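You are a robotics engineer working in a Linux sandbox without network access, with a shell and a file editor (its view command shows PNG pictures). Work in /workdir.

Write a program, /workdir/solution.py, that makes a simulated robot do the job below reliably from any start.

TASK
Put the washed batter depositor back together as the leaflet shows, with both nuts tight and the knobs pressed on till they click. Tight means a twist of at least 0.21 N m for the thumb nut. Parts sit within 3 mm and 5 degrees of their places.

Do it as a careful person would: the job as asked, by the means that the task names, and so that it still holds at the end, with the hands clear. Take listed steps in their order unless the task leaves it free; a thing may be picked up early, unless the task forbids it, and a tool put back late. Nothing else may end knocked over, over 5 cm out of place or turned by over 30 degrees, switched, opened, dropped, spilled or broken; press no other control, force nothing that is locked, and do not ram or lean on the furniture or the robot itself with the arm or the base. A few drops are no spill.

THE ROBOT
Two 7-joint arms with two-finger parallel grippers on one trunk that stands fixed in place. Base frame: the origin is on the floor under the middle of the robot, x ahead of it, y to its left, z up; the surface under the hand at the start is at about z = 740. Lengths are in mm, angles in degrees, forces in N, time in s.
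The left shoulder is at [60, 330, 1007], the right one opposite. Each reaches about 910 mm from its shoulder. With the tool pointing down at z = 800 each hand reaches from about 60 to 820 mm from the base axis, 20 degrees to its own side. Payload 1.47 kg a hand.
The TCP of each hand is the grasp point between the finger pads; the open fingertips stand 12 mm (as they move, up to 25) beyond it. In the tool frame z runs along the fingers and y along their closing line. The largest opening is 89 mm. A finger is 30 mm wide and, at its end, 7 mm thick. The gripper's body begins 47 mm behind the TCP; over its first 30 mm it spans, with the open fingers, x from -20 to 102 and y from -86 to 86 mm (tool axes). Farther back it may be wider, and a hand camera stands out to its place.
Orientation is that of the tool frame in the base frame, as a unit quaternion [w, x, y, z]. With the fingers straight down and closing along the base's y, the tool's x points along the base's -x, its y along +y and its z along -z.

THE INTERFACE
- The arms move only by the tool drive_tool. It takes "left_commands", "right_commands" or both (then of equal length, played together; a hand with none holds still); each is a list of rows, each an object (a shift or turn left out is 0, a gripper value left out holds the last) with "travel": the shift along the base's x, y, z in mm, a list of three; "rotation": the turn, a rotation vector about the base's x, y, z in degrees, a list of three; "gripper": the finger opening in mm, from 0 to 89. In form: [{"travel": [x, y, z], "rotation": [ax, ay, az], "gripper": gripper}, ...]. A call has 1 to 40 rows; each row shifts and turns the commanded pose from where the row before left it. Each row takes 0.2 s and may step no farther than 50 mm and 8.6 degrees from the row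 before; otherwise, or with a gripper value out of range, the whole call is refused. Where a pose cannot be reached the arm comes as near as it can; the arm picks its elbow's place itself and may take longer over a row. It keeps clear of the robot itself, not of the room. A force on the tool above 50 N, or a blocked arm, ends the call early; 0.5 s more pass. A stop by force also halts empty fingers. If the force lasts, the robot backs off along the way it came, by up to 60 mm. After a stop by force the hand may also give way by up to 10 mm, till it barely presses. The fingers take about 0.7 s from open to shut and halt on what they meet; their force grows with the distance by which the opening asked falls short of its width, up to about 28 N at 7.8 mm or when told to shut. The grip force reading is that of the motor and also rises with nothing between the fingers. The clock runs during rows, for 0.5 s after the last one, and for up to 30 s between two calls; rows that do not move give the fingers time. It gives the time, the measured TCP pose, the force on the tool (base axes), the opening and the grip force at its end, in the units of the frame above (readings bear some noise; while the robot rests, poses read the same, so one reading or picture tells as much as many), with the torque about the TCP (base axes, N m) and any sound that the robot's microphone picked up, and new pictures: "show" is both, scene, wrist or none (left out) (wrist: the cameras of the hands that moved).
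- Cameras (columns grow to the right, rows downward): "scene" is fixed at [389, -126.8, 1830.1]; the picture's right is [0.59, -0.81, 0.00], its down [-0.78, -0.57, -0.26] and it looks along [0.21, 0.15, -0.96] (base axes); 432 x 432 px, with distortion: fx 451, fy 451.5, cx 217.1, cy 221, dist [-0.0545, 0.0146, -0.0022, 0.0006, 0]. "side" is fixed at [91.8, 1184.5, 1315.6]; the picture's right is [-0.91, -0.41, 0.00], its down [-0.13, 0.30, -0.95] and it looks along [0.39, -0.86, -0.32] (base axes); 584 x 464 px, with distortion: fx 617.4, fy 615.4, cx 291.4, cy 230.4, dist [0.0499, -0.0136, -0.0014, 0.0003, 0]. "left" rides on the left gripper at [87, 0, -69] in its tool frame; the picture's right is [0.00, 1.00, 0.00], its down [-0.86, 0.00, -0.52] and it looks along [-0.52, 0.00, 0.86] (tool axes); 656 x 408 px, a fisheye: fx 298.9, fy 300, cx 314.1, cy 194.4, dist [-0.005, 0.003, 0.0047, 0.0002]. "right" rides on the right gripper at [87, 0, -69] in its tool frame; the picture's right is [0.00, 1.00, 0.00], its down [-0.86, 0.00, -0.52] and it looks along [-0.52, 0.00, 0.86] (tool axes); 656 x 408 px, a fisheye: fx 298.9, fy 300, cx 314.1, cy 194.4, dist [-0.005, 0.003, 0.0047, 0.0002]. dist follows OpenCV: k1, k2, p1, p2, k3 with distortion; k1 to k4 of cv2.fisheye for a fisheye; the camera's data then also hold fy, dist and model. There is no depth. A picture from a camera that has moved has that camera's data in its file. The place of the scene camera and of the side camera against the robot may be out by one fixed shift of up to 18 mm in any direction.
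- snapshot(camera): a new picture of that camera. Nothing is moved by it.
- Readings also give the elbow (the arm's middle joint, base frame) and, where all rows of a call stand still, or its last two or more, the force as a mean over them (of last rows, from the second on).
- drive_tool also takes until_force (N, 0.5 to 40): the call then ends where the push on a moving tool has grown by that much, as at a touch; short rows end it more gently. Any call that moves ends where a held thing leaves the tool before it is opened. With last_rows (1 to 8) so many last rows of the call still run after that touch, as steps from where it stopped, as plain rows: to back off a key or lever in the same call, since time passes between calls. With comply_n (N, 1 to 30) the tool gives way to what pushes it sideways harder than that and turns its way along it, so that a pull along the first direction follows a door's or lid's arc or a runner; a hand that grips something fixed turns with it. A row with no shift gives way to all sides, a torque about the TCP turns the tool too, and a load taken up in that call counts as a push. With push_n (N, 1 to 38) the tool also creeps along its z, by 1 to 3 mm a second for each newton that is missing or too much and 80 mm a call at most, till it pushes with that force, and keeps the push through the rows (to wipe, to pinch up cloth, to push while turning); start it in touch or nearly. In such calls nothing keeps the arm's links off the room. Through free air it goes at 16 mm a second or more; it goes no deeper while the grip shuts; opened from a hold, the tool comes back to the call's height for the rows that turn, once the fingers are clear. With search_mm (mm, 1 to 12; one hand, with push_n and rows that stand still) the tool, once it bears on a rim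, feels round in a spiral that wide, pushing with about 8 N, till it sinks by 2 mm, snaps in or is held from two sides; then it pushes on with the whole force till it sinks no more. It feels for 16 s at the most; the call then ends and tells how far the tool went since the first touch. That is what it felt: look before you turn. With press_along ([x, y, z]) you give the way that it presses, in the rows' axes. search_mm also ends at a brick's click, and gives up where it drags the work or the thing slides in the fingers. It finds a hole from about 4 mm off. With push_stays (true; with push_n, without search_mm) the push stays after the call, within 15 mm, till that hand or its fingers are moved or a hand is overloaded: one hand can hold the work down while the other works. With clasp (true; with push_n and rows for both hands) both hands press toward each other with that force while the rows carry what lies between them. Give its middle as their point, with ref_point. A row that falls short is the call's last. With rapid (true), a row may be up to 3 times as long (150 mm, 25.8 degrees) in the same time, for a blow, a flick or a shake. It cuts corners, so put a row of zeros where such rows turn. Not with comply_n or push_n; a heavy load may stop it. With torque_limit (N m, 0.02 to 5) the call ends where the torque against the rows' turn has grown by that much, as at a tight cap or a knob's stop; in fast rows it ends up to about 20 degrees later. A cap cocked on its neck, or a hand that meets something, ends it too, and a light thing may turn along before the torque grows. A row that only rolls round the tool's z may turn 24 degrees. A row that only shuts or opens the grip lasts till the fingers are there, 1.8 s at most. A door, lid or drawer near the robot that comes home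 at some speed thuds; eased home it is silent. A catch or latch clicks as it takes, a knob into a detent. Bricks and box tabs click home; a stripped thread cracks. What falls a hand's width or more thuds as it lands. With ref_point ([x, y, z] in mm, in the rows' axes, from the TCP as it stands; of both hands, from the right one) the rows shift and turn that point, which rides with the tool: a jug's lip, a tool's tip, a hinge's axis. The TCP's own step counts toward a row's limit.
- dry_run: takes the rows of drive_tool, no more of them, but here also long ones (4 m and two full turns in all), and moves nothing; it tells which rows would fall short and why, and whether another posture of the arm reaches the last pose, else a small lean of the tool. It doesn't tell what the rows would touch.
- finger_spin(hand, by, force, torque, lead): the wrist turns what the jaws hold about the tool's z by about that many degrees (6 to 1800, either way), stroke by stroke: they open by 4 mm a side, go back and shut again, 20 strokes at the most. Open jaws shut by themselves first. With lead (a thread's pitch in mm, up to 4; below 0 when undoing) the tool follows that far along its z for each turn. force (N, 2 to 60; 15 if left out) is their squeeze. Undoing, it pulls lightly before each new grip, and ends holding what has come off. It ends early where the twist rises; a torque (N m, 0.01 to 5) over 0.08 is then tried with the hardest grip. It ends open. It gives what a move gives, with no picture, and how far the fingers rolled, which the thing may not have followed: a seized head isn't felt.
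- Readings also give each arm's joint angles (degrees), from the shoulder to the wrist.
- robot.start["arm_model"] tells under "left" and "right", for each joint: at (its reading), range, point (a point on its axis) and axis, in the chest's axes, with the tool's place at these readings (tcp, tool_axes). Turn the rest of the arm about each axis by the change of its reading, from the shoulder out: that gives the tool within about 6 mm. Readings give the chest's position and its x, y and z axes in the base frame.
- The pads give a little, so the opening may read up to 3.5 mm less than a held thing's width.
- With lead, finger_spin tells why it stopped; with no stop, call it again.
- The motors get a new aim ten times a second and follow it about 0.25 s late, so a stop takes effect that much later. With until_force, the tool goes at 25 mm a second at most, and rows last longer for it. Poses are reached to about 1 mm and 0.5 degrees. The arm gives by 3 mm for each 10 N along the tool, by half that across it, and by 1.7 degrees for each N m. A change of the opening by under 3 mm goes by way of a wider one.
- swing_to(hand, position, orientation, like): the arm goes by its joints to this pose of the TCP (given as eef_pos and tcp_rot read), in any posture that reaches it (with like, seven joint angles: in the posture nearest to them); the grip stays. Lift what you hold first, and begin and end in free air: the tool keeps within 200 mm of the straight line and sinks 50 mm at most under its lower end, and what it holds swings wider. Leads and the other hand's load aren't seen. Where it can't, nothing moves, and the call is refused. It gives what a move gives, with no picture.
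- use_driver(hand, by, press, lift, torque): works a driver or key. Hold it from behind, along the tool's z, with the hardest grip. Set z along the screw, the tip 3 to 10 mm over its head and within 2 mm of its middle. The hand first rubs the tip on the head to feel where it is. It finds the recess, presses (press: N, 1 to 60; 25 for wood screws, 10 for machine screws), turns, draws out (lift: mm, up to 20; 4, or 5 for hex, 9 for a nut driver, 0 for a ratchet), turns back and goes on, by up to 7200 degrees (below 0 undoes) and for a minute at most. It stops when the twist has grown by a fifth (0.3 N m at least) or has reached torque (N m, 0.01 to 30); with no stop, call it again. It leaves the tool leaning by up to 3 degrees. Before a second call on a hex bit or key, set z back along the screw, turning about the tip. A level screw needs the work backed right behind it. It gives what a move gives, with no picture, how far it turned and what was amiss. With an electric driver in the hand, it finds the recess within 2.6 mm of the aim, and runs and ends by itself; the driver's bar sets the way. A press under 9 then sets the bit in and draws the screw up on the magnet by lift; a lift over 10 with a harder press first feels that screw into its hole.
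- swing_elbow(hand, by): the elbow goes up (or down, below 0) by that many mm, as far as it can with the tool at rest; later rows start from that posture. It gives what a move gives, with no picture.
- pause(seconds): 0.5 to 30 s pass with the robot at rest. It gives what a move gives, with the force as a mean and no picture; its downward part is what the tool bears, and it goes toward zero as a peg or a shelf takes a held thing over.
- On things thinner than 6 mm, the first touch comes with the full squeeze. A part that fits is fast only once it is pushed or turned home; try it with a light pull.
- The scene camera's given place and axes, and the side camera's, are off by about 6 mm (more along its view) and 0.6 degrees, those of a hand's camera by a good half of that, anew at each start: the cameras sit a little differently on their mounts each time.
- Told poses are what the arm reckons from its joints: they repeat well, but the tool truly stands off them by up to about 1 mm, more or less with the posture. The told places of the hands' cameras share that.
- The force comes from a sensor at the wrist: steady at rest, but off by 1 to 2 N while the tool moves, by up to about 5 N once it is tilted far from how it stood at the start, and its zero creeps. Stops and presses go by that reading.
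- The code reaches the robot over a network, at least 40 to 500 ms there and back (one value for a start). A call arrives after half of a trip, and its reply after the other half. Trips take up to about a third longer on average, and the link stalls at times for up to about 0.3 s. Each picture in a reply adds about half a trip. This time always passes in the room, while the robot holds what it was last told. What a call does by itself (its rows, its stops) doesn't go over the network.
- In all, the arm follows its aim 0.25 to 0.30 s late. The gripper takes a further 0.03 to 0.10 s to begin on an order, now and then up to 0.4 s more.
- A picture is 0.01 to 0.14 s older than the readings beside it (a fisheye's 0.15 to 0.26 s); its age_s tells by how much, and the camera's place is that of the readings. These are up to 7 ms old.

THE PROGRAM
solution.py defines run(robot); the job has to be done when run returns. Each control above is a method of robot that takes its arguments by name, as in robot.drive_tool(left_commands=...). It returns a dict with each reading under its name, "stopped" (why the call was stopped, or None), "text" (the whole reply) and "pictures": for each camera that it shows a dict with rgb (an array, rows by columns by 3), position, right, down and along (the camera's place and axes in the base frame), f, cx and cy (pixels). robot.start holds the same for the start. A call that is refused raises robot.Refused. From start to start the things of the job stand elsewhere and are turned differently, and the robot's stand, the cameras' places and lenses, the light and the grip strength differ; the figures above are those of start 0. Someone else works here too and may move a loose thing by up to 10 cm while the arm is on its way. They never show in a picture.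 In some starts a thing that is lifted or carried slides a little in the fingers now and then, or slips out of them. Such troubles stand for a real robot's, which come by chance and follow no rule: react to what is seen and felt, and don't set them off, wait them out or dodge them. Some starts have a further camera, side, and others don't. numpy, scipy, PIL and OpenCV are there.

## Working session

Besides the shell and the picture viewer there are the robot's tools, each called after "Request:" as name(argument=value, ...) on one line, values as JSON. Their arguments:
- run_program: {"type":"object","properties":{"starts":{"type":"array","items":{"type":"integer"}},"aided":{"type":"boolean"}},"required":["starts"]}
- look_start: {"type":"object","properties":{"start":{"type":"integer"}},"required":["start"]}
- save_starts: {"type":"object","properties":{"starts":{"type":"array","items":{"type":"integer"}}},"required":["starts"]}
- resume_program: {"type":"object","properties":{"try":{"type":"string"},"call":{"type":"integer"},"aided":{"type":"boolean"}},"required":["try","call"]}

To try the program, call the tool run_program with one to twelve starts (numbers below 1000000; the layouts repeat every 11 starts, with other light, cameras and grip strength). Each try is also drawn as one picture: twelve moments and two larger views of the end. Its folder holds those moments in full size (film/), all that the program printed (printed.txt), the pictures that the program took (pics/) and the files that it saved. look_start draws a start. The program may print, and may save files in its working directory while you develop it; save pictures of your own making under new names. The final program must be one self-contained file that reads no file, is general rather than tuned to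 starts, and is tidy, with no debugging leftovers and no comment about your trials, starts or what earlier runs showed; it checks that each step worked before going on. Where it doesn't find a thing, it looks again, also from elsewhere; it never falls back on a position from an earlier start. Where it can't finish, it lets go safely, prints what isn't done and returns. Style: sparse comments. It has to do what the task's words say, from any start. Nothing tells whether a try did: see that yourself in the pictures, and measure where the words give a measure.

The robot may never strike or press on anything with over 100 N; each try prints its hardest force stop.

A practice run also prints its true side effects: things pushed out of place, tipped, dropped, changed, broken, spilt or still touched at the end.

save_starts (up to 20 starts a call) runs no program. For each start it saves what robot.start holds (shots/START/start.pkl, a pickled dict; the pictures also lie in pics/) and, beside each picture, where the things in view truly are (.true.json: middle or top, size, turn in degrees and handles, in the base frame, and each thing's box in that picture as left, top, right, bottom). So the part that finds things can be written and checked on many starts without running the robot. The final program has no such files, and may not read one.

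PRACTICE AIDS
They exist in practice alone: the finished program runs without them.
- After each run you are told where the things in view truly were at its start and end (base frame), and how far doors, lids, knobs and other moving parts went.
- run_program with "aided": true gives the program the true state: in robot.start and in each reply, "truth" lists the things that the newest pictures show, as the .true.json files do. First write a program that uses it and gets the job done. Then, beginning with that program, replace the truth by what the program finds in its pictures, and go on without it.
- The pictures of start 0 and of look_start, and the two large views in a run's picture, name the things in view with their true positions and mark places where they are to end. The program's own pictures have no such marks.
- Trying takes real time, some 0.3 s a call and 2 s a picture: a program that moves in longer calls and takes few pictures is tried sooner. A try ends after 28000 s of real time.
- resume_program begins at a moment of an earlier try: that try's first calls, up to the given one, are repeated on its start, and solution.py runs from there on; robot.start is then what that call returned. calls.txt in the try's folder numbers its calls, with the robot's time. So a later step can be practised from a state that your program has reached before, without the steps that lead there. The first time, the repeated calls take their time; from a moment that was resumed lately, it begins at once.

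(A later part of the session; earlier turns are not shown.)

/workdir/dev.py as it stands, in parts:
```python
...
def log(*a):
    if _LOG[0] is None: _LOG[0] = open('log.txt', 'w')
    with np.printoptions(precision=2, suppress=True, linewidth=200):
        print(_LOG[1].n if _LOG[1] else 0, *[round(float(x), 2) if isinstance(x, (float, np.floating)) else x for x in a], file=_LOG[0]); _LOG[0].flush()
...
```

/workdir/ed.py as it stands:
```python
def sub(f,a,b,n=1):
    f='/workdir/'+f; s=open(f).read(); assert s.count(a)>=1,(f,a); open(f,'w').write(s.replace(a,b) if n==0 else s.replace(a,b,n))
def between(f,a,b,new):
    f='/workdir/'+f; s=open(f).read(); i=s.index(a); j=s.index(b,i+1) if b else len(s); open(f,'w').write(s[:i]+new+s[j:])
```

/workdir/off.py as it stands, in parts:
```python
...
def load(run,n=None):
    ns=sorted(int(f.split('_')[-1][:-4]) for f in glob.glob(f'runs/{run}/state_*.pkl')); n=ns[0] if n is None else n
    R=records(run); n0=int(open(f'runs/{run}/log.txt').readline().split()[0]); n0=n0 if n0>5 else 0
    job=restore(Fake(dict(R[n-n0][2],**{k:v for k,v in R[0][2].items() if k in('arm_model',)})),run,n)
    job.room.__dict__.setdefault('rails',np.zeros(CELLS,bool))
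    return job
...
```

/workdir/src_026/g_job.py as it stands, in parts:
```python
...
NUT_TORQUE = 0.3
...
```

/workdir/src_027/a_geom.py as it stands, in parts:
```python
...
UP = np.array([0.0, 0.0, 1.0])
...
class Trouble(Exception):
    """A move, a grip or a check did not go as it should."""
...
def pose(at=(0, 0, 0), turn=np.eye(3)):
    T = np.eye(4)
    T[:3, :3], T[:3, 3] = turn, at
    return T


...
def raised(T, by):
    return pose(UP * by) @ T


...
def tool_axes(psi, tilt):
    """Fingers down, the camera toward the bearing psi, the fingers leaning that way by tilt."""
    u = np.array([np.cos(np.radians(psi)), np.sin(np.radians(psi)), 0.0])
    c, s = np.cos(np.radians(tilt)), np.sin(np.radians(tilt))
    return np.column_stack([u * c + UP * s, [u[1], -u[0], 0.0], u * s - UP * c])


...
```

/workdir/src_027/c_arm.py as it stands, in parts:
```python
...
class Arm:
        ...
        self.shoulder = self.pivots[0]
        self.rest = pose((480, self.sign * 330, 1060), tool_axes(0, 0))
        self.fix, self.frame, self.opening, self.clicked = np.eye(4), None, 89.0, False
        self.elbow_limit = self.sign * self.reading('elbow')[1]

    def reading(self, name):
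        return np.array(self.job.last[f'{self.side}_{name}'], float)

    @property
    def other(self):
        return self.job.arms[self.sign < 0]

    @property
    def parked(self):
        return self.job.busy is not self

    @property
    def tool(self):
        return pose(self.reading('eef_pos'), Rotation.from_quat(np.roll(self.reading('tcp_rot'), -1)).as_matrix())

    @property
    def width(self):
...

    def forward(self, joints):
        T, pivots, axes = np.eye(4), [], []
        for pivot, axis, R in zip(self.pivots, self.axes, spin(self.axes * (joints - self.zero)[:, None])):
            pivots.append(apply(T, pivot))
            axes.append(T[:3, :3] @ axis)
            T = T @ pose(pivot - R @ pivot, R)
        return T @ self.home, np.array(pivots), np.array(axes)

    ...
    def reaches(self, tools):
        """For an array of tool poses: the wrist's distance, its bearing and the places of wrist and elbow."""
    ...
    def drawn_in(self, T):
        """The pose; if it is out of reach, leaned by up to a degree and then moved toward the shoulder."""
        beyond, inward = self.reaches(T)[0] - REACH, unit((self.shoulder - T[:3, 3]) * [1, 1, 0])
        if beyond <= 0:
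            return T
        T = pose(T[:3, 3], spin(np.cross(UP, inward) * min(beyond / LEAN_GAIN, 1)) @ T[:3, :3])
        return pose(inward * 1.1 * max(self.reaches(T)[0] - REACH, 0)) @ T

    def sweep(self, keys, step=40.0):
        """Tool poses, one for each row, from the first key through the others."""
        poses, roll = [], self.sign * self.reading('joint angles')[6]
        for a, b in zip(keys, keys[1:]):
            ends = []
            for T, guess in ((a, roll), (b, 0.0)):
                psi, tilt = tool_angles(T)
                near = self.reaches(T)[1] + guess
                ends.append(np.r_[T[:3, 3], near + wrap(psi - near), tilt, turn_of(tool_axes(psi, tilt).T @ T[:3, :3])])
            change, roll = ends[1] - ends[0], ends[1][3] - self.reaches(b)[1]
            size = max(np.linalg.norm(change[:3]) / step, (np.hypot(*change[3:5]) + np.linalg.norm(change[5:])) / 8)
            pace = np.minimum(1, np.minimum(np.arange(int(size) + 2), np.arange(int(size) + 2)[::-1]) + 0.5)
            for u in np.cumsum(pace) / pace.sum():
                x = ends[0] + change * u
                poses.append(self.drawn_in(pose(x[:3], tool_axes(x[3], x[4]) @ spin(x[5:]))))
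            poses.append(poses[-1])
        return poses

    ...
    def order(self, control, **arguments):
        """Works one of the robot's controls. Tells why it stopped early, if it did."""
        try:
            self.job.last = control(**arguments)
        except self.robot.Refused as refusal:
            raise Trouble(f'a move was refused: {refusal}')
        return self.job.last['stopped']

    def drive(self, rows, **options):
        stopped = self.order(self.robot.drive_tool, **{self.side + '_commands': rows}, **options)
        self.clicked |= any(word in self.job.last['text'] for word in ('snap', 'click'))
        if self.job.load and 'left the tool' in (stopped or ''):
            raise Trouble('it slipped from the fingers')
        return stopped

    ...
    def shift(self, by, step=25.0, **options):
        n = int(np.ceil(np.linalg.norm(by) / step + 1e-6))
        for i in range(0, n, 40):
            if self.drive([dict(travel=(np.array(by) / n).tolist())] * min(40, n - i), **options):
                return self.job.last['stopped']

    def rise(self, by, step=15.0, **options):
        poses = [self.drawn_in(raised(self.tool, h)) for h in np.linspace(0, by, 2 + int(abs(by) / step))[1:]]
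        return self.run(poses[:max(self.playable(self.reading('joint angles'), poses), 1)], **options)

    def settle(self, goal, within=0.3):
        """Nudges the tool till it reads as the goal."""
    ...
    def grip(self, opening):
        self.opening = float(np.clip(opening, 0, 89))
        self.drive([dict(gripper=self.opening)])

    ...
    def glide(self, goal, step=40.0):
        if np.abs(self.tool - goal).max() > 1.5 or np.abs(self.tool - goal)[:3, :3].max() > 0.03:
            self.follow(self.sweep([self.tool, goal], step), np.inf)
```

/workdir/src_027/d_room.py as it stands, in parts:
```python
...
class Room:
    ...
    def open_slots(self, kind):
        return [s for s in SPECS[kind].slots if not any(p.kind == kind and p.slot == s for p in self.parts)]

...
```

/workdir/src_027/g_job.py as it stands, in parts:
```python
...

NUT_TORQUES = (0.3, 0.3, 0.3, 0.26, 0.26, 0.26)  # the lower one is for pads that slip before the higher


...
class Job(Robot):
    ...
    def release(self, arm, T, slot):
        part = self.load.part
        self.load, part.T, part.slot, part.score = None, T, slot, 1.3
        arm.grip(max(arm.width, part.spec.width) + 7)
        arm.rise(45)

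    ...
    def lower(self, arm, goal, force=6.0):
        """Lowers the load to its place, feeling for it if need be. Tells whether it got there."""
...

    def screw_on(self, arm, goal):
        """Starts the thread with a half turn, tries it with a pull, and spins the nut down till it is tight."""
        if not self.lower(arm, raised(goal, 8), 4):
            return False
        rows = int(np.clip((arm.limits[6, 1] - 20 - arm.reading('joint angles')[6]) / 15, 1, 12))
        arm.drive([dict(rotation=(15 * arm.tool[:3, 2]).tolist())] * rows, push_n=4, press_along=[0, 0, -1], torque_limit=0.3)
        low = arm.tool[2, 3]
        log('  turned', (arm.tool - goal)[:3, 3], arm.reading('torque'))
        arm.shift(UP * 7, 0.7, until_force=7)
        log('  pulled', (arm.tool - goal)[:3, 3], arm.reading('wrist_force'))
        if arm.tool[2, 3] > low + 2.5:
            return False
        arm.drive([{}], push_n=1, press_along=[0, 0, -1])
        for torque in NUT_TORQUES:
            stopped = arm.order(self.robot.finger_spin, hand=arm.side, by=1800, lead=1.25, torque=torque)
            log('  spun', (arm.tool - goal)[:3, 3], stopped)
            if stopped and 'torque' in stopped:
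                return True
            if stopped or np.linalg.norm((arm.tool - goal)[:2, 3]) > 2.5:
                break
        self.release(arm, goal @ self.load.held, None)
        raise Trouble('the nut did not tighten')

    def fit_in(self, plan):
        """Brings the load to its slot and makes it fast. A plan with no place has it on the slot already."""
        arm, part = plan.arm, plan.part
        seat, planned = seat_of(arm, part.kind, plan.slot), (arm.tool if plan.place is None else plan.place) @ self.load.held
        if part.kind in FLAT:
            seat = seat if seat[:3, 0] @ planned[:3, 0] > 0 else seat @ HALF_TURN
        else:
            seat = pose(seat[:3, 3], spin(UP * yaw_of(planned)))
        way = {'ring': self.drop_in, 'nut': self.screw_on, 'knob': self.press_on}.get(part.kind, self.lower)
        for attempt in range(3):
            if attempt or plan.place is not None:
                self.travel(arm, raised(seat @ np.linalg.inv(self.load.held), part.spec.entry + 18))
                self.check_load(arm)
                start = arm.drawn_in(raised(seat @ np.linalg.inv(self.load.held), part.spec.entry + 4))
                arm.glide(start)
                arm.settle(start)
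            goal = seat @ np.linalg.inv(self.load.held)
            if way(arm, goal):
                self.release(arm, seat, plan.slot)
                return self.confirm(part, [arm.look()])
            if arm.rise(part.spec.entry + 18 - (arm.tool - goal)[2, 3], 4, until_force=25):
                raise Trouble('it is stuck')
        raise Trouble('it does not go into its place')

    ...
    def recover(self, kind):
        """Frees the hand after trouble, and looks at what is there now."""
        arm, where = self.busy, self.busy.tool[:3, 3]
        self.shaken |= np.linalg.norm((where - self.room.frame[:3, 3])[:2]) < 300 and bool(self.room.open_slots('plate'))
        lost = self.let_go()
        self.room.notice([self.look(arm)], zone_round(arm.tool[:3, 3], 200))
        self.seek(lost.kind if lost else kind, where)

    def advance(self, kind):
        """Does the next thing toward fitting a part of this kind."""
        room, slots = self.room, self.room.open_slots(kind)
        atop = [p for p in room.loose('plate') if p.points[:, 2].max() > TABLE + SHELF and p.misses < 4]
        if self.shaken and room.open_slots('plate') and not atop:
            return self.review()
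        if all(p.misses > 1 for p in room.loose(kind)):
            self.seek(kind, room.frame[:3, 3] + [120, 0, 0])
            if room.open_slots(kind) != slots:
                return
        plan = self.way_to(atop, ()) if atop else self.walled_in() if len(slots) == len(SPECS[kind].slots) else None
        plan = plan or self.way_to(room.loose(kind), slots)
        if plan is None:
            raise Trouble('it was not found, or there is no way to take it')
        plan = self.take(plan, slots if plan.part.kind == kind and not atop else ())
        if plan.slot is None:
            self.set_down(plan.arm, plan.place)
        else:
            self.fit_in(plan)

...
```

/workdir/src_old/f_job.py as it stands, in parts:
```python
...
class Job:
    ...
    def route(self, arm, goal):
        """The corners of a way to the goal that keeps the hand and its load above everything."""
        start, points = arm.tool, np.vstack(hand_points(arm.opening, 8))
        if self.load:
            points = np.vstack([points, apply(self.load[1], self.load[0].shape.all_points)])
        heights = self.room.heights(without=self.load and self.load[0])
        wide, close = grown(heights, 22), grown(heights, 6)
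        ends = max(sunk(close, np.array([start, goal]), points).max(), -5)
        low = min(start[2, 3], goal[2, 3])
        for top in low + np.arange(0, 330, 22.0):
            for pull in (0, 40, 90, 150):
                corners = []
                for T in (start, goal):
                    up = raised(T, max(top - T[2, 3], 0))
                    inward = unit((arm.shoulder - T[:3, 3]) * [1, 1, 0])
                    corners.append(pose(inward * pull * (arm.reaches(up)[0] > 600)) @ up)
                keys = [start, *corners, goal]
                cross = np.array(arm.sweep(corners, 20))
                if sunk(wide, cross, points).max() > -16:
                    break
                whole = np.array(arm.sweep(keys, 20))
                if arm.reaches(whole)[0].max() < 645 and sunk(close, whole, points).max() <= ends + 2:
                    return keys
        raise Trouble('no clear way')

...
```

```bash
cd /workdir && ./C 027_start111 535 600 | cut -c1-170 | grep -v "show"; echo; ./C 027_start115 515 560 | cut -c1-170 | grep -v "show"
```

```text
535   in hand [0.16 0.06 0.5 ] 0.78 0.66
536     drive l 3  [682.4, 56.1, 976.1] F [0.8, -0.6, -1.3] w 14.7 23.4 E 255  
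537     drive l 2  [681.6, 55.1, 975.8] F [0.7, -0.1, -1.6] w 14.7 23.6 E 255  
538     drive l 2  [682.6, 56.0, 975.7] F [0.9, -0.3, -1.1] w 14.7 23.1 E 255  
539     drive l 2  [681.7, 55.2, 975.5] F [1.0, -0.7, -1.4] w 14.7 23.1 E 256  
540     drive l 2  [682.4, 55.8, 975.8] F [0.9, -0.6, -1.5] w 14.7 22.9 E 254  
541     drive l 40 {'until_force': 6.0} [682.5, 55.3, 915.9] F [0.8, -0.5, -0.9] w 14.7 23.6 E 257  
542     drive l 10 {'until_force': 6.0} [682.3, 55.4, 908.5] F [1.3, -0.9, -0.5] w 14.7 22.7 E 257 stopped in row 10 (left hand): TOUCH 
542   lowered [ 0.3  -0.18  0.69] [ 1.3 -0.9 -0.5]
543     drive l 1  [682.3, 55.4, 908.4] F [1.0, -0.6, -0.6] w 21.7 0.0 E 257  
544     drive l 4  [682.4, 55.7, 953.0] F [1.0, -0.6, -1.0] w 21.7 0.1 E 256  
545   in slot piston [ 0.41 -0.33 -0.17] 0.62 0.59
545 CHECKPOINT bar 1 1371.9
545 plan bar [ 661.16 -212.07  761.18] 0 right 7.28 [ 6.55 30.  ] 35 0.0 [90.11 30.  ] 0 
546     drive l 3  [682.1, 55.3, 968.3] F [0.7, -0.5, -0.6] w 21.7 0.0 E 255  
547     drive l 11  [479.4, 331.1, 967.2] F [0.7, -0.7, -0.9] w 21.7 0.1 E 329  
548     drive l 5  [480.4, 329.7, 1060.4] F [0.8, -0.3, -0.8] w 21.7 0.0 E 329  
549     drive r 7  [479.0, -280.0, 873.8] F [-0.2, -0.9, -0.4] w 60.5 0.1 E -324  
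550     drive r 7  [656.8, -212.0, 873.9] F [0.4, -1.1, -0.1] w 60.5 0.2 E -311  
551     drive r 1  [656.7, -212.2, 874.0] F [0.4, -0.9, -0.2] w 34.3 0.0 E -311  
552   sight 1 [ 660.76 -212.11  757.18] 0.78 free [ 660.75 -212.17  757.67] 0.44 0.78
552 plan bar [ 660.76 -212.11  761.18] 0 right 9.36 [ 6.59 30.  ] 35 0.0 [90.11 30.  ] 0 
553     drive r 3  [643.2, -214.3, 873.9] F [0.5, -1.1, -0.2] w 34.3 0.0 E -311  
554     drive r 3  [643.5, -214.3, 882.9] F [0.6, -0.8, -0.3] w 34.3 0.2 E -313  
555     drive r 4  [643.3, -214.3, 805.6] F [0.5, -1.2, 0.0] w 34.3 0.0 E -294  
556   sight 2 [ 660.86 -212.03  757.18] 0.73 free [ 660.79 -212.06  757.79] 0.36 0.73
557     drive r 2  [643.2, -214.1, 805.8] F [0.7, -1.0, -0.2] w 34.3 0.0 E -297  
558     drive r 3 {'until_force': 5} [643.3, -213.8, 791.6] F [0.4, -1.0, -0.3] w 34.3 0.0 E -293  
559     drive r 2  [643.0, -214.1, 787.4] F [0.5, -0.9, -0.1] w 34.3 0.0 E -290  
560     drive r 1  [643.0, -214.3, 787.4] F [0.8, -0.9, -0.1] w 24.1 22.8 E -290  
560   grip bar 24.1 22.8 [-0.31 -0.24 -0.56]
561   in hand [0.22 0.28 0.38] 0.0 0.49
562     drive r 4 {'until_force': 15} [643.0, -214.2, 818.0] F [0.2, -1.0, -0.6] w 24.1 23.5 E -299  
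563     drive r 6  [538.8, -211.1, 808.1] F [0.3, -0.9, -0.7] w 24.1 23.6 E -338  
563 TROUBLE the arm cannot go that way
564     pause r 0 {'seconds': 2} [538.9, -210.9, 807.9] F [0.6, -0.6, -0.5] w 24.1 23.3 E -338  
565     drive r 1 {'until_force': 20} [538.8, -210.7, 812.9] F [0.5, -0.7, -0.4] w 24.1 23.6 E -341  
565 TROUBLE again the arm cannot go that way
566     pause r 0 {'seconds': 2} [538.9, -210.8, 812.7] F [0.6, -0.8, -0.3] w 24.1 23.5 E -341  
567     drive r 1 {'until_force': 20} [538.6, -210.8, 817.8] F [0.5, -0.9, -0.4] w 24.1 23.3 E -344  
568     swing r 0  [538.3, -210.5, 818.0] F [0.9, -0.6, -0.6] w 24.1 23.7 E -333  
569     swing r 0  [538.4, -210.6, 818.0] F [1.0, -1.3, -0.6] w 24.1 23.2 E -333  
570     swing r 0  [538.4, -210.6, 818.0] F [1.0, -1.4, -0.6] w 24.1 23.5 E -333  
571     swing r 0  [538.4, -210.6, 818.0] F [0.9, -1.2, -0.9] w 24.1 23.2 E -333  
572     swing r 0  [538.4, -210.6, 818.0] F [1.1, -1.2, -0.5] w 24.1 23.6 E -333  
573     swing r 0  [538.4, -210.6, 818.0] F [1.1, -1.1, -0.5] w 24.1 23.5 E -333  
573 TROUBLE again the arm cannot go that way
574     pause r 0 {'seconds': 2} [538.4, -210.6, 818.0] F [1.0, -1.2, -0.6] w 24.1 23.7 E -333  
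575     drive r 5 {'until_force': 20} [538.2, -210.5, 843.2] F [0.5, -1.2, -0.7] w 24.1 23.7 E -325  
576     drive r 4  [479.2, -180.1, 825.1] F [0.3, -0.6, -0.6] w 24.1 23.8 E -320  
577     swing r 0  [479.2, -180.0, 825.1] F [0.5, -0.7, -0.9] w 24.1 23.5 E -308  
578     drive r 14  [420.1, -17.7, 801.9] F [0.3, -0.7, -0.1] w 24.1 23.6 E -287  
579   in hand [-0.04  0.01  0.1 ] 0.0 0.75
580     drive r 6 {'until_force': 4} [419.8, -18.0, 778.9] F [0.4, -0.6, -0.2] w 24.1 23.5 E -284  
581     drive r 17 {'until_force': 3} [420.3, -18.0, 771.2] F [0.4, -0.8, 0.4] w 24.1 23.6 E -282 stopped in row 8 (right hand): TOUCH 
582     drive r 1  [420.2, -18.1, 771.2] F [0.4, -0.8, -0.1] w 30.8 0.1 E -282  
583     drive r 4  [419.4, -18.6, 815.7] F [0.4, -1.3, 0.0] w 30.8 0.1 E -290  
585 CHECKPOINT bar 1 1443.5
585 plan bar [420.13  -0.2  745.18] 0 left 1.3 [-89.78   0.  ] 35 0.0 [-89.83   0.  ] 0 
586     drive r 14  [480.3, -279.9, 816.2] F [0.0, -1.1, -0.8] w 30.8 0.1 E -321  
587     drive r 9  [480.0, -279.7, 1059.7] F [0.0, -0.9, -0.4] w 30.8 0.1 E -329  
588     drive l 7  [480.7, 329.5, 862.2] F [0.6, -0.1, -0.5] w 21.7 0.0 E 329  
589     drive l 14  [420.1, -1.0, 863.3] F [0.7, -0.4, -0.7] w 21.7 0.2 E 272  
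590     drive l 1  [420.2, -0.7, 863.4] F [0.5, -0.2, -0.9] w 34.6 0.1 E 272  
591   sight 1 [420.05  -0.59 740.27] 0.77 free [419.98  -0.25 739.34] 0.34 0.79
591 plan bar [420.05  -0.59 744.27] 0 left 4.2 [-89.98   0.  ] 35 0.0 [-89.83   0.  ] 0 
592     drive l 4  [419.8, -0.4, 783.7] F [1.1, -0.4, -0.4] w 34.6 0.1 E 254  
593   sight 2 [419.85  -0.9  740.27] 0.67 free [419.66  -0.56 739.48] 1.16 0.7
594     drive l 3 {'until_force': 5} [420.1, -0.3, 769.3] F [0.8, 0.1, -0.5] w 34.6 0.0 E 250  
595     drive l 2  [420.0, -0.3, 767.5] F [1.0, -0.1, -0.7] w 34.6 0.0 E 250  
596     drive l 1  [419.9, -0.3, 767.5] F [0.7, -0.1, 0.0] w 24.1 24.7 E 250  
596   grip bar 24.1 24.7 [0.05 0.6  0.82]
597   in hand [-0.32 -0.04  0.65] -0.15 0.79
598     drive l 4 {'until_force': 15} [419.8, -0.7, 796.8] F [1.2, -0.1, -0.9] w 24.1 24.2 E 257  
599     drive l 21  [677.7, 121.0, 968.1] F [0.7, -0.3, -0.9] w 24.1 24.2 E 276  
600     drive l 3  [678.6, 120.7, 964.5] F [1.2, 0.1, -1.0] w 24.1 25.2 E 278  

515   in slot piston [ 0.14 -0.6   0.97] 0.71 0.46
515 CHECKPOINT bar 1 1412.1
515 plan bar [ 658.31 -205.82  760.81] 0 right 6.9 [ 1.2 30. ] 35 0.0 [89.8 30. ] 0 
516     drive l 3  [677.9, 183.4, 966.1] F [-0.2, 0.1, 0.3] w 22.1 0.0 E 290  
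517     drive l 18  [479.6, 330.3, 966.4] F [-0.1, 0.0, 0.5] w 21.8 0.1 E 334  
518     drive l 5  [480.1, 329.7, 1060.0] F [-0.3, 0.3, 0.3] w 22.1 0.0 E 335  
519     drive r 7  [480.3, -279.0, 873.2] F [0.2, -1.0, -0.8] w 35.4 0.0 E -325  
520     drive r 7  [653.4, -206.3, 873.8] F [-0.4, -0.8, 0.9] w 35.4 0.0 E -288  
521   sight 1 [ 658.99 -206.35  756.81] 0.77 free [ 659.02 -206.34  756.7 ] 0.17 0.76
521 plan bar [ 658.99 -206.35  760.81] 0 right 9.11 [ 1.16 36.  ] 35 0.0 [89.8 36. ] 0 
522     drive r 3  [638.5, -206.4, 873.9] F [-0.8, -0.6, 1.3] w 35.4 0.0 E -275  
523     drive r 3  [637.5, -207.4, 882.2] F [-1.1, -0.8, 1.3] w 35.4 0.1 E -278  
524     drive r 4  [638.1, -206.5, 805.5] F [-0.7, -0.8, 1.3] w 35.4 0.1 E -243  
525   sight 2 [ 658.94 -206.49  756.81] 0.75 free [ 658.97 -206.52  756.74] 0.2 0.75
526     drive r 3 {'until_force': 5} [638.0, -206.4, 791.6] F [-0.8, -0.9, 1.6] w 35.4 0.0 E -237  
527     drive r 2  [637.7, -207.9, 787.1] F [-0.6, -0.9, 1.4] w 35.4 0.1 E -232  
528     drive r 2  [637.9, -206.3, 787.2] F [-0.9, -1.1, 1.2] w 35.4 0.0 E -232  
529     drive r 1  [637.9, -206.3, 787.2] F [-0.7, -1.1, 1.2] w 24.1 21.2 E -232  
529   grip bar 24.1 21.2 [ 0.11  0.62 -0.3 ]
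530   in hand [-0.26  0.07 -0.7 ] 0.38 0.72
531     drive r 4 {'until_force': 15} [637.6, -205.8, 817.4] F [-0.9, -0.3, 0.5] w 24.1 19.9 E -245  
532     drive r 36  [575.3, 84.4, 942.2] F [-0.1, -0.9, 1.0] w 24.1 20.9 E -191  
533     swing r 0  [575.8, 84.7, 942.2] F [-0.4, -1.0, 1.4] w 24.1 20.6 E -196  
533 TROUBLE the arm cannot go that way
534     pause r 0 {'seconds': 2} [575.8, 84.5, 941.9] F [0.2, -1.2, 1.2] w 24.1 20.2 E -196  
535     drive r 2 {'until_force': 20} [575.3, 84.1, 951.8] F [-0.1, -1.0, 1.5] w 24.1 20.3 E -197  
536     drive r 14  [449.4, -20.4, 801.8] F [-0.1, -1.2, 0.8] w 24.1 20.8 E -288  
537   in hand [-0.06 -0.05  1.02] 0.14 0.94
538     drive r 6 {'until_force': 4} [449.9, -20.3, 779.2] F [0.2, -0.9, 0.7] w 24.1 20.6 E -291  
539     drive r 17 {'until_force': 3} [450.3, -20.2, 771.2] F [0.2, -0.6, 1.3] w 24.1 20.3 E -291 stopped in row 10 (right hand): TOUCH 
540     drive r 1  [450.2, -20.2, 771.2] F [0.1, -0.8, 1.2] w 31.3 0.0 E -291  
541     drive r 4  [449.9, -20.3, 815.9] F [-0.2, -0.7, 1.0] w 31.3 0.1 E -285  
543 CHECKPOINT bar 1 1471.7
543 plan bar [450.29   0.59 744.81] 0 left 1.3 [-90.21   0.  ] 35 0.0 [-90.01   0.  ] 0 
544     drive r 15  [480.1, -280.5, 816.0] F [0.4, -0.6, -0.6] w 31.3 0.0 E -223  
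545     swing r 0  [480.0, -280.2, 815.9] F [0.5, -0.7, -0.5] w 31.3 0.1 E -230  
546     swing r 0  [479.9, -280.7, 815.7] F [0.8, -1.0, -0.3] w 31.3 0.0 E -238  
547     drive r 9  [479.9, -279.6, 1060.2] F [0.6, -0.4, -0.4] w 31.3 0.0 E -234  
548     swing r 0  [480.1, -279.3, 1060.3] F [0.4, -0.7, -0.4] w 31.3 0.0 E -324  
549     drive l 7  [479.9, 329.6, 861.7] F [-0.2, 0.2, 0.4] w 21.8 0.0 E 329  
550     drive l 14  [450.3, -0.0, 862.7] F [-0.4, 0.3, 0.2] w 22.1 0.0 E 263  
551     drive l 1  [449.8, 1.0, 862.5] F [-0.2, 0.1, 0.6] w 34.7 0.1 E 263  
552   sight 1 [450.77   1.2  740.01] 0.72 free [450.81   1.27 739.8 ] 0.32 0.71
552 plan bar [450.77   1.2  744.01] 0 left 4.2 [-90.05   0.  ] 35 0.0 [-90.01   0.  ] 0 
553     drive l 4  [451.5, 0.8, 784.6] F [0.0, 0.3, 0.7] w 34.7 0.1 E 244  
554   sight 2 [450.86   1.22 740.01] 0.72 free [450.87   1.35 739.65] 0.22 0.72
555     drive l 3 {'until_force': 5} [451.8, 1.0, 769.8] F [-0.4, 0.2, 0.6] w 34.7 0.0 E 241  
556     drive l 2  [450.3, 1.0, 766.6] F [-0.3, 0.3, 0.6] w 34.7 0.0 E 240  
557     drive l 1  [450.4, 0.8, 766.9] F [-0.4, 0.2, 0.8] w 24.1 18.8 E 240  
557   grip bar 24.1 18.8 [-0.46 -0.42  0.47]
558   in hand [-0.03  0.09  0.36] -0.14 0.84
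559     drive l 4 {'until_force': 15} [450.3, 0.9, 796.8] F [-0.3, 0.1, 0.0] w 24.1 18.1 E 247  
560     drive l 20  [677.7, 122.1, 966.9] F [-0.4, 0.4, 0.1] w 24.1 17.6 E 272  
```

```bash
cd /workdir && cat src/e_plan.py
```

```text
# ---------------------------------------------------------------- planning

# tool: its pose in the part's frame; lean: that of the part when it is set down; price: of setting it down;
# askew: whether the pads meet the part anyhow
Grip = namedtuple('Grip', 'width tool lean price askew', defaults=(False,))
Plan = namedtuple('Plan', 'cost arm part grip pick opening place slot avoid', defaults=(None, None, None))
BEARINGS = np.array([pose(turn=spin(UP * a)) for a in np.arange(-180.0, 180.0, 7.5)])
HALF_TURN = BEARINGS[0]
LIFT = 95.0


def hand_points(opening, step=3.5):
    fingers, body = gripper_boxes(opening)
    return (np.vstack([skin(box, step if i % 4 < 2 else 2 * step) for i, box in enumerate(fingers)]),
            np.vstack([skin(box, 3.2 * step) for box in body]))


def sunk(heights, tools, points):
    """For each tool pose, how deep the points lie under the tops of things."""
    world = points @ tools[:, :3, :3].transpose(0, 2, 1) + tools[:, None, :3, 3]
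    return (heights[cell_of(world)] - world[..., 2]).max(1)


def grown(heights, by):
    return cv2.dilate(heights, disc(2 * by / CELL))


def strain(arm, tools, rise):
    """Rates tool poses, and the same poses higher up, for the arm's reach and the room for its elbow."""
    cost, psi = np.zeros(len(tools)), np.degrees(np.arctan2(tools[:, 0, 1], -tools[:, 1, 1]))
    for T, reach in ((tools, REACH), (raised(tools, rise), REACH + LEAN_GAIN)):
        far, bearing, wrist, elbow = arm.reaches(T)
        roll = abs(wrap(psi - bearing))
        bend = np.degrees(np.arccos((unit(wrist - elbow) * T[:, :3, 2]).sum(1)))
        cost += np.maximum(far - 615, 0) / 25 + np.maximum(far - 636, 0) / 4 + np.maximum(345 - far, 0) / 35
        cost += np.maximum(roll - 110, 0) / 50 + np.maximum(30 - bend, 0) / 20
        cost[(far > reach) | (far < 290) | (roll > 152)] = np.inf
        cost[np.maximum(arm.sign * elbow[:, 1], arm.sign * wrist[:, 1]) > arm.elbow_limit + 25] = np.inf
        for point in (T[:, :3, 3], wrist):
            cost[np.linalg.norm((point - arm.other.rest[:3, 3])[:, :2], axis=1) < 240] = np.inf
    return cost


class Space:
    """Rates tool poses for how crowded the hand would be and how hard the arm would find them."""

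    def __init__(self, heights, margin=0.0):
        heights = heights + np.float32(margin * (heights > TABLE + 1))
        self.maps = [grown(heights, by) for by in (0, 2, 4, 8, 14)]
        self.wide = cv2.dilate(heights, np.ones((51, 51), np.uint8))

    def rate(self, arm, tools, opening, rise):
        cost = strain(arm, tools, rise)
        _, _, wrist, elbow = arm.reaches(tools)
        for point in (wrist, 0.7 * wrist + 0.3 * elbow):
            cost[self.wide[cell_of(point)] > point[:, 2] - 65] = np.inf
        fingers, body = hand_points(opening) if np.isfinite(cost).any() else (None, None)
        for points, lower, prices in ((fingers, 0, (100, 6, 2, 0.6, 0.2)), (body, 5, (100, 100, 20, 3, 0.6))):
            close = np.nonzero(cost < 100)[0]
            for heights, price in list(zip(self.maps, prices))[::-1]:
                close = close[sunk(heights, tools[close], points) > -lower] if len(close) else close
                cost[close] += price
        return cost

    def blind(self, tools, target):
        """Whether something stands between the camera and the target as the hand comes down."""
        eyes = (raised(tools, 30) @ CAMERA_MOUNT)[:, :3, 3]
        line = target + (eyes[:, None] - target) * np.linspace(0.15, 0.9, 16)[:, None]
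        return (self.maps[2][cell_of(line)] > line[..., 2]).any(1)


def grips(part, level):
    """The grips worth trying on a part as it lies, each with its tool poses and a price for the tool's tilt."""
    kind, spec, lean = part.kind, part.spec, lean_of(part.T)
    if not part.fallen:
        at = apply(part.T, UP * spec.grip)
        stances = part.T @ BEARINGS[[0, 24]] if kind in FLAT else (part.T if lean > 8 else pose(at - UP * spec.grip)) @ BEARINGS
        astray, price = kind in FLAT and part.relays + part.misses > 0, 30 if kind in FLAT else 16 if kind == 'nozzle' else 7
        for tilt in range(-12, 43, 6):
            tool = hold(kind, spec.width, spec.grip, tilt, [(tilt, spec.grip - spec.floor), (tilt, 4 if astray else max(at[2] - level, 4))])
            for along in () if tool is None else np.arange(-3, 4) * part.shape.radius / 4.7 if astray else [0]:
                shifted = pose((0, along, 0)) @ tool
                yield Grip(spec.width, shifted, 0, price), stances @ shifted, abs(tilt) / 15 + (tilt < 0) + (along / 30) ** 2
        return
    width, height = FALLEN_GRIPS[kind]
    at, axis = apply(part.T, UP * height), part.T[:3, 2]
    if lean > 155:
        lies = [(180, pose(at + UP * height, spin([0, 180, 0])) @ BEARINGS)]
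        targets = [(90, 20), (104, 23)]
    else:
        T = pose(part.T[:3, 3], spin(UP * np.degrees(np.arctan2(axis[1], axis[0]))) @ spin([0, lean, 0]))
        lies = [(lean, T[None]), (-lean, (T @ HALF_TURN)[None])]
        targets = [(0, 16 if kind == 'nozzle' else 7), (lean, 26)] + [(9, 10), (17, 14)] * (kind != 'nozzle')
    body = hand_points(width, 8)[1]
    for before, stances in lies:
        for tilt in range(-30, 61, 6):
            for after, price in [(sign * a, price) for a, price in targets for sign in ((1, -1) if a else (1,))]:
                own, rest = tilt + before, part.shape.resting(0, after)
                then, room = wrap(own - after), apply(rest, UP * height)[2] - spec.floor * (kind == 'nozzle' and not after)
                tool = hold(kind, width, height, own, [(tilt, at[2] - level), (then, room)]) if -50 < then < 81 else None
                if tool is not None and apply(rest @ tool, body)[:, 2].min() > 7:
                    awkward = sum(max(t - 40, 0) / 12 + max(-t, 0) / 14 for t in (tilt, then))
                    yield Grip(width, tool, after, price), stances @ tool, awkward


def catches(part, level):
    """Grips from any side that merely get hold of a lying part, to bring it out of a tight spot."""
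    lean, axis = lean_of(part.T), part.T[:3, 2]
    bearing = np.degrees(np.arctan2(axis[1], axis[0]))
    T = pose(part.T[:3, 3], spin(UP * bearing) @ spin([0, lean, 0]))
    surface = apply(T, np.vstack([np.linspace(solid[:40], solid[-40:], 12).reshape(-1, 3) for solid in part.shape.bulk]))
    swept = np.vstack([surface - UP * by for by in (0, 10, 20, 30)])
    for height, depth in CATCHES[part.kind]:
        at = apply(T, UP * height)
        for turn in range(0, 360, 15) if depth > 0 else (90, 270):
            for tilt in range(-32, 57, 8):
                R, side = tool_axes(bearing + turn, tilt), -np.sign(tilt) * 7 * (depth > 0)
                tip = at + R @ [-side, 0, depth]
                tip[2] = max(tip[2], level + 1.5 + 15.3 * abs(R[2, 0]))
                local = (swept - tip) @ R
                across = local[(abs(local[:, 0]) < 17) & (local[:, 2] < 0.5), 1]
                if len(across) and np.ptp(across) < 78:
                    width, askew = np.ptp(across), abs(np.sin(np.radians(2 * turn)))
                    tool = pose(tip + R @ [0, (across.min() + across.max()) / 2, -fingertip(min(width, part.spec.width))], R)
                    yield Grip(width, np.linalg.inv(T) @ tool, lean, 22, True), tool[None], 6 * askew + abs(tilt) / 20


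def edge_catches(part, level):
    """Grips on a flat part that leans on one of its long edges. The hand leans less, to keep off the mat."""
    roll, side = np.degrees(np.arcsin(abs(part.T[2, 0]))), np.sign(part.T[2, 0])
    edge, less = pose((-side * part.spec.width / 2, 0, 0)), min(roll, 14)
    T = part.T @ edge @ pose(turn=spin([0, side * less, 0])) @ np.linalg.inv(edge)
    above = (part.T @ edge)[2, 3] - level
    flatter = copy(part)
    flatter.T = raised(T, 11 * np.sin(np.radians(roll - less)) - above * (above < 5))
    for grip, tools, awkward in grips(flatter, level):
        yield grip._replace(askew=True), tools, awkward + 3


def seat_of(arm, kind, slot):
    return arm.frame @ pose((0, slot, SPECS[kind].seat))


def placing(space, arm, kind, grip, T, fitting):
    """The cheapest tool pose that sets a part down as in the pose T, however turned."""
    spec, at = SPECS[kind], apply(T, SHAPES[kind].middle) * [1, 1, 0]
    tools = (T @ BEARINGS[[0, 24]] if kind in FLAT else pose(at) @ BEARINGS @ pose(-at) @ T) @ grip.tool
    low = raised(tools, spec.entry if fitting and kind == 'ring' else 0.5)
    cost = space.rate(arm, low, grip.width + 7, spec.entry + 4 if fitting else 30)
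    if fitting and kind == 'nut':
        cost += abs(wrap(np.degrees(np.arctan2(tools[:, 0, 1], -tools[:, 1, 1])) - arm.reaches(tools)[1] - 100)) / 10
    return cost.min(), tools[cost.argmin()]


def picks(space, arms, part, ways):
    """Plans, as yet without a place, for those of the grips that the hands have room for."""
    foot = part.points[:, 2].min()
    for arm in arms:
        for grip, tools, awkward in ways(part, foot if part.fallen and foot > TABLE + 5 else arm.frame[2, 3]):
            extra = 0.3 * np.linalg.norm(tools[:, :3, :3] - arm.tool[:3, :3], axis=(1, 2)) + 3 * space.blind(tools, part.at)
            for T in part.tried:
                extra += 6 * (np.linalg.norm(tools - T, axis=1) @ [30, 30, 30, 1] < 25)
            best = (np.inf,)
            for gap, price in ((11, 0.0), (6, 0.8)):
                if best[0] > 2:
                    cost = space.rate(arm, tools, grip.width + gap, LIFT) + extra + price
                    best = min(best, (cost.min(), grip.width + gap, cost.argmin()))
            if best[0] < 60:
                yield Plan(best[0] + awkward + 0.5 * arm.parked, arm, part, grip, tools[best[2]], best[1])


def plans(heights, arms, part, slots, anyhow=False):
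    """Ways to bring a part to one of the slots, or else to a free spot that is yet to be chosen."""
    taking, setting, out = Space(heights, 4), Space(heights), []
    upright = next(grip for grip, _, awkward in grips(Part(part.kind, pose(UP * TABLE)), TABLE) if not awkward)
    later = min([placing(setting, arm, part.kind, upright, seat_of(arm, part.kind, slot), True)[0] for arm in arms for slot in slots] + [20 * len(slots)])
    options = [] if anyhow else list(picks(taking, arms, part, grips))
    if part.fallen and (part.misses > 1 or min([plan.cost + plan.grip.price for plan in options], default=99) > 30):
        options += picks(setting, arms, part, catches)
    if part.kind in FLAT and abs(part.T[2, 0]) > 0.1:
        options += picks(setting, arms, part, edge_catches)
    for plan in options:
        arm, grip, cost = plan.arm, plan.grip, plan.cost + 4 * part.misses + 5 * max(0, 1.3 - part.score)
        direct = not grip.lean and not grip.askew and (part.kind == 'nozzle' or not part.fallen)
        if direct and np.degrees(np.arccos(-grip.tool[2, 2])) < part.spec.tilt + 1:
            for slot in slots:
                price, place = placing(setting, arm, part.kind, grip, seat_of(arm, part.kind, slot), True)
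                out.append(plan._replace(cost=cost + price, place=place, slot=slot))
        out.append(plan._replace(cost=cost + grip.price + later + 4 * part.relays))
    return [plan for plan in out if plan.cost < 90 + 4 * (part.misses + part.relays)]


def leftover(options, chosen, slots):
    """What it would cost to bring the other parts to the slots that the chosen plan leaves."""
    parts, slots = list({plan.part for plan in options} - {chosen.part}), [s for s in slots if s != chosen.slot]
    costs = np.full((len(parts), len(slots)), 30.0)
    for plan in options:
        for i, slot in enumerate(slots):
            if plan.part in parts and plan.slot in (slot, None):
                costs[parts.index(plan.part), i] = min(costs[parts.index(plan.part), i], plan.cost)
    return costs[linear_sum_assignment(costs)].sum()


def detour(arm, heights, start, goal, points):
    """The corners of a way that keeps a load low and over bare mat as far as may be."""
    coarse = cv2.dilate(heights, np.ones((5, 5), np.uint8))[::5, ::5] - TABLE
    spread = np.vstack([points @ T[:3, :3].T for T in (start, goal)])
    radius, above = np.hypot(*spread[:, :2].T), spread[:, 2] - spread[:, 2].min()
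    floor = np.max([cv2.dilate(coarse, disc((r + 40) / 5)) - above[radius >= r].min() for r in np.arange(0, radius.max(), 22)], 0)
    price = 1 + floor / 25 + 3 * (cv2.dilate(coarse, disc(9)) > 1)
    ends, spots = np.array([start[:2, 3], goal[:2, 3]]), block(np.arange(420, 830, 30), np.arange(-600, 661, 30), [0])[:, :2]
    far = np.linalg.norm(spots - arm.shoulder[:2], axis=1)
    usable = (far > 380) & (far < np.linalg.norm(ends - arm.shoulder[:2], axis=1).max())
    usable &= np.linalg.norm(spots - arm.other.rest[:2, 3], axis=1) > 260
    usable &= np.linalg.norm(spots[:, None] - ends, axis=2).sum(1) < np.linalg.norm(ends[1] - ends[0]) + 300
    spots = np.vstack([ends, spots[usable]])
    legs = spots - spots[:, None]
    i, j = cell_of(spots[:, None, None] + legs[:, :, None] * np.linspace(0.02, 0.98, 25)[:, None])
    lengths = np.linalg.norm(legs, axis=2)
    cost = price[i // 5, j // 5].mean(2) * lengths + 40 * (lengths > 0)
    first, second = np.unravel_index((cost[0][:, None] + cost + cost[1]).argmin(), cost.shape)
    return spots[list(dict.fromkeys([0, first, second, 1]))]


def route(arm, heights, start, goal, points, low=False):
    """Rows from over the start to over the goal that keep the points, given in the tool frame, above everything.

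    They run straight and level; or low, so that a load that slips does not fall far."""
    wide, close = grown(heights, 22), grown(heights, 6)
    corners = detour(arm, heights, start, goal, points) if low else np.array([start[:2, 3], goal[:2, 3]])
    line, gone = arm.sweep([start, goal], 10), np.r_[0, np.cumsum(np.linalg.norm(np.diff(corners, axis=0), axis=1))]
    turns = [start] + [line[int(len(line) * part / (gone[-1] + 1))] for part in gone[1:-1]] + [goal]
    keys = [pose((*corner, TABLE), T[:3, :3]) for corner, T in zip(corners, turns)]
    flat = keys[:1] + arm.sweep(keys, 20)
    apart = abs(np.arange(len(flat))[:, None] - np.arange(len(flat)))
    need = np.zeros(len(flat))
    need[[0, -1]] = (start[2, 3] - TABLE, goal[2, 3] - TABLE) if low else min(start[2, 3], goal[2, 3]) - TABLE
    while need.max() < 480:
        need = (need - 18 * low * np.maximum(apart - 1, 0)).max(1)
        poses = np.array([arm.drawn_in(raised(T, by)) for T, by in zip(flat, need)])
        lack = sunk(wide, poses, points) + 18
        if lack.max() < 0:
            legs = np.array(arm.sweep([start, poses[0]], 20) + arm.sweep([poses[-1], goal], 20))
            if sunk(close, legs, points).max() <= max(sunk(close, np.array([start, goal]), points).max(), -5) + 2:
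                return list(poses) if low else [poses[0]] + arm.sweep([poses[0], poses[-1]])
            lack[[0, -1]] = 20
        need += np.clip(lack + 3, 0, 45)
    return None
```

```bash
cd /workdir && python3 - <<'E'
from ed import *
sub('src/g_job.py',"NUT_TORQUES = (0.3, 0.3, 0.3, 0.26, 0.26, 0.26)  # the lower one is for pads that slip before the higher\n","NUT_TORQUE, NUT_LEAD = 0.27, 1.25\n")
between('src/g_job.py',"    def screw_on(self, arm, goal):","    def fit_in(",'''    def screw_on(self, arm, goal):
        """Starts the thread with a half turn, tries it with a pull, and goes on if it holds."""
        if not self.lower(arm, raised(goal, 8), 4):
            return False
        arm.turn(np.clip(150 + arm.roll, 15, 180), 15, push_n=4, press_along=[0, 0, -1], torque_limit=NUT_TORQUE)
        low = arm.tool[2, 3]
        log('  turned', (arm.tool - goal)[:3, 3], arm.reading('torque'))
        arm.shift(UP * 7, 0.7, until_force=7)
        log('  pulled', (arm.tool - goal)[:3, 3], arm.reading('wrist_force'))
        if arm.tool[2, 3] > low + 2.5:
            return False
        arm.drive([{}], push_n=1, press_along=[0, 0, -1])
        seat = goal @ self.load.held
        try:
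            return self.tighten(arm, np.r_[seat[:2, 3], goal[2, 3]])
        except Trouble:
            self.release(arm, seat, None)
            raise

    def tighten(self, arm, at):
        """Spins a nut down, and turns it with the hardest grip till the twist reaches the torque."""
        over = arm.drawn_in(pose(at, tool_axes(arm.reaches(pose(at, tool_axes(0, 0)))[1], 0)))
        for _ in range(9):
            stopped = arm.order(self.robot.finger_spin, hand=arm.side, by=1800, lead=NUT_LEAD)
            log('  spun', (arm.tool - over)[:3, 3], stopped)
            if stopped:
                arm.grip(self.load.width + 14)
                arm.glide(over)
                arm.settle(over, 0.6)
                arm.grip(0)
                stopped = arm.turn(120, 3, torque_limit=NUT_TORQUE)
                log('  twisted', arm.roll, arm.reading('torque'), stopped)
                if stopped and 'torque' in stopped:
                    return True
        raise Trouble('the nut did not tighten')

''')
sub('src/c_arm.py','''    def forward(self, joints):''','''    @property
    def roll(self):
        """The wrist's roll, counterclockwise as seen from behind the tool."""
        return self.sign * self.reading('joint angles')[6]

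    def forward(self, joints):''')
sub('src/c_arm.py',"poses, roll = [], self.sign * self.reading('joint angles')[6]","poses, roll = [], self.roll")
sub('src/c_arm.py','''    def rise(self, by, step=15.0, **options):''','''    def turn(self, by, step, **options):
        """Rolls the tool clockwise about its own axis."""
        return self.drive([dict(rotation=(step * self.tool[:3, 2]).tolist())] * int(by / step), **options)

    def rise(self, by, step=15.0, **options):''')
sub('src/g_job.py','''        room, slots = self.room, self.room.open_slots(kind)
''','''        if self.load:
            return self.recover(kind)
        room, slots = self.room, self.room.open_slots(kind)
''')
E
grep -n "CHECKPOINT nut" runs/027_start100/log.txt runs/026_start94/log.txt; ./build.sh piston 026_start94 351
```

```text
runs/027_start100/log.txt:567:424 CHECKPOINT nut 2 825.7
runs/027_start100/log.txt:622:463 CHECKPOINT nut 2 1100.5
runs/027_start100/log.txt:648:486 CHECKPOINT nut 2 1142.1
runs/027_start100/log.txt:701:524 CHECKPOINT nut 1 1357.7
runs/026_start94/log.txt:468:351 CHECKPOINT nut 2 696.9
runs/026_start94/log.txt:532:394 CHECKPOINT nut 2 1042.2
runs/026_start94/log.txt:564:414 CHECKPOINT nut 1 1126.0
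runs/026_start94/log.txt:588:431 CHECKPOINT nut 1 1162.5
```

Request:
resume_program(try="026_start94", call=351, aided=true)

```text
start 94: the program ran to its end; ended at 1217 s after 87 calls; force stops 0; side effects: none; picture: runs/028_start94/film.png
truly, at the start (base frame, mm): nozzle middle [476.0, 123.0, 762.0], turned 135.0 degrees; seal ring middle [742.0, -88.0, 743.0], turned 90.0 degrees; barrel middle [775.0, 324.0, 772.0], turned 118.0 degrees; piston middle [695.0, 330.0, 792.0], turned -175.0 degrees; nozzle middle [566.0, -18.0, 762.0], turned 59.0 degrees; seal ring middle [583.0, 288.0, 743.0], turned 72.0 degrees; barrel middle [700.0, 394.0, 772.0], turned 99.0 degrees; piston middle [613.0, 482.0, 792.0], turned 148.0 degrees; nozzle middle [627.0, 360.0, 762.0], turned 111.0 degrees; seal ring middle [516.0, 224.0, 743.0], turned 89.0 degrees; barrel middle [835.0, 187.0, 772.0], turned -159.0 degrees; piston middle [481.0, 295.0, 792.0], turned 116.0 degrees; clamp plate middle [678.0, -292.0, 760.0], turned 0.0 degrees; push bar middle [678.0, -359.0, 760.0], turned -2.0 degrees; knob middle [778.0, -217.0, 750.0], turned 29.0 degrees; knob middle [828.0, -131.0, 750.0], turned -141.0 degrees
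truly, at the end (base frame, mm): nozzle middle [679.0, 32.0, 800.0], turned 143.0 degrees; barrel middle [679.0, -30.0, 847.0], turned 88.0 degrees; piston middle [695.0, 330.0, 792.0], turned -175.0 degrees; nozzle middle [678.0, -93.0, 800.0], turned -2.0 degrees; seal ring middle [678.0, -31.0, 812.0], turned 101.0 degrees; barrel middle [678.0, 32.0, 847.0], turned 92.0 degrees; piston middle [613.0, 482.0, 792.0], turned 148.0 degrees; nozzle middle [678.0, -30.0, 800.0], turned -2.0 degrees; seal ring middle [679.0, 32.0, 812.0], turned 0.0 degrees; barrel middle [678.0, -93.0, 847.0], turned 148.0 degrees; piston middle [481.0, 295.0, 792.0], turned 116.0 degrees; clamp plate middle [678.0, -30.0, 869.0], turned 90.0 degrees; push bar middle [678.0, -359.0, 760.0], turned -2.0 degrees; knob middle [778.0, -217.0, 750.0], turned 29.0 degrees; knob middle [828.0, -131.0, 750.0], turned -141.0 degrees; knob middle [441.0, -227.0, 750.0], turned -137.0 degrees
```

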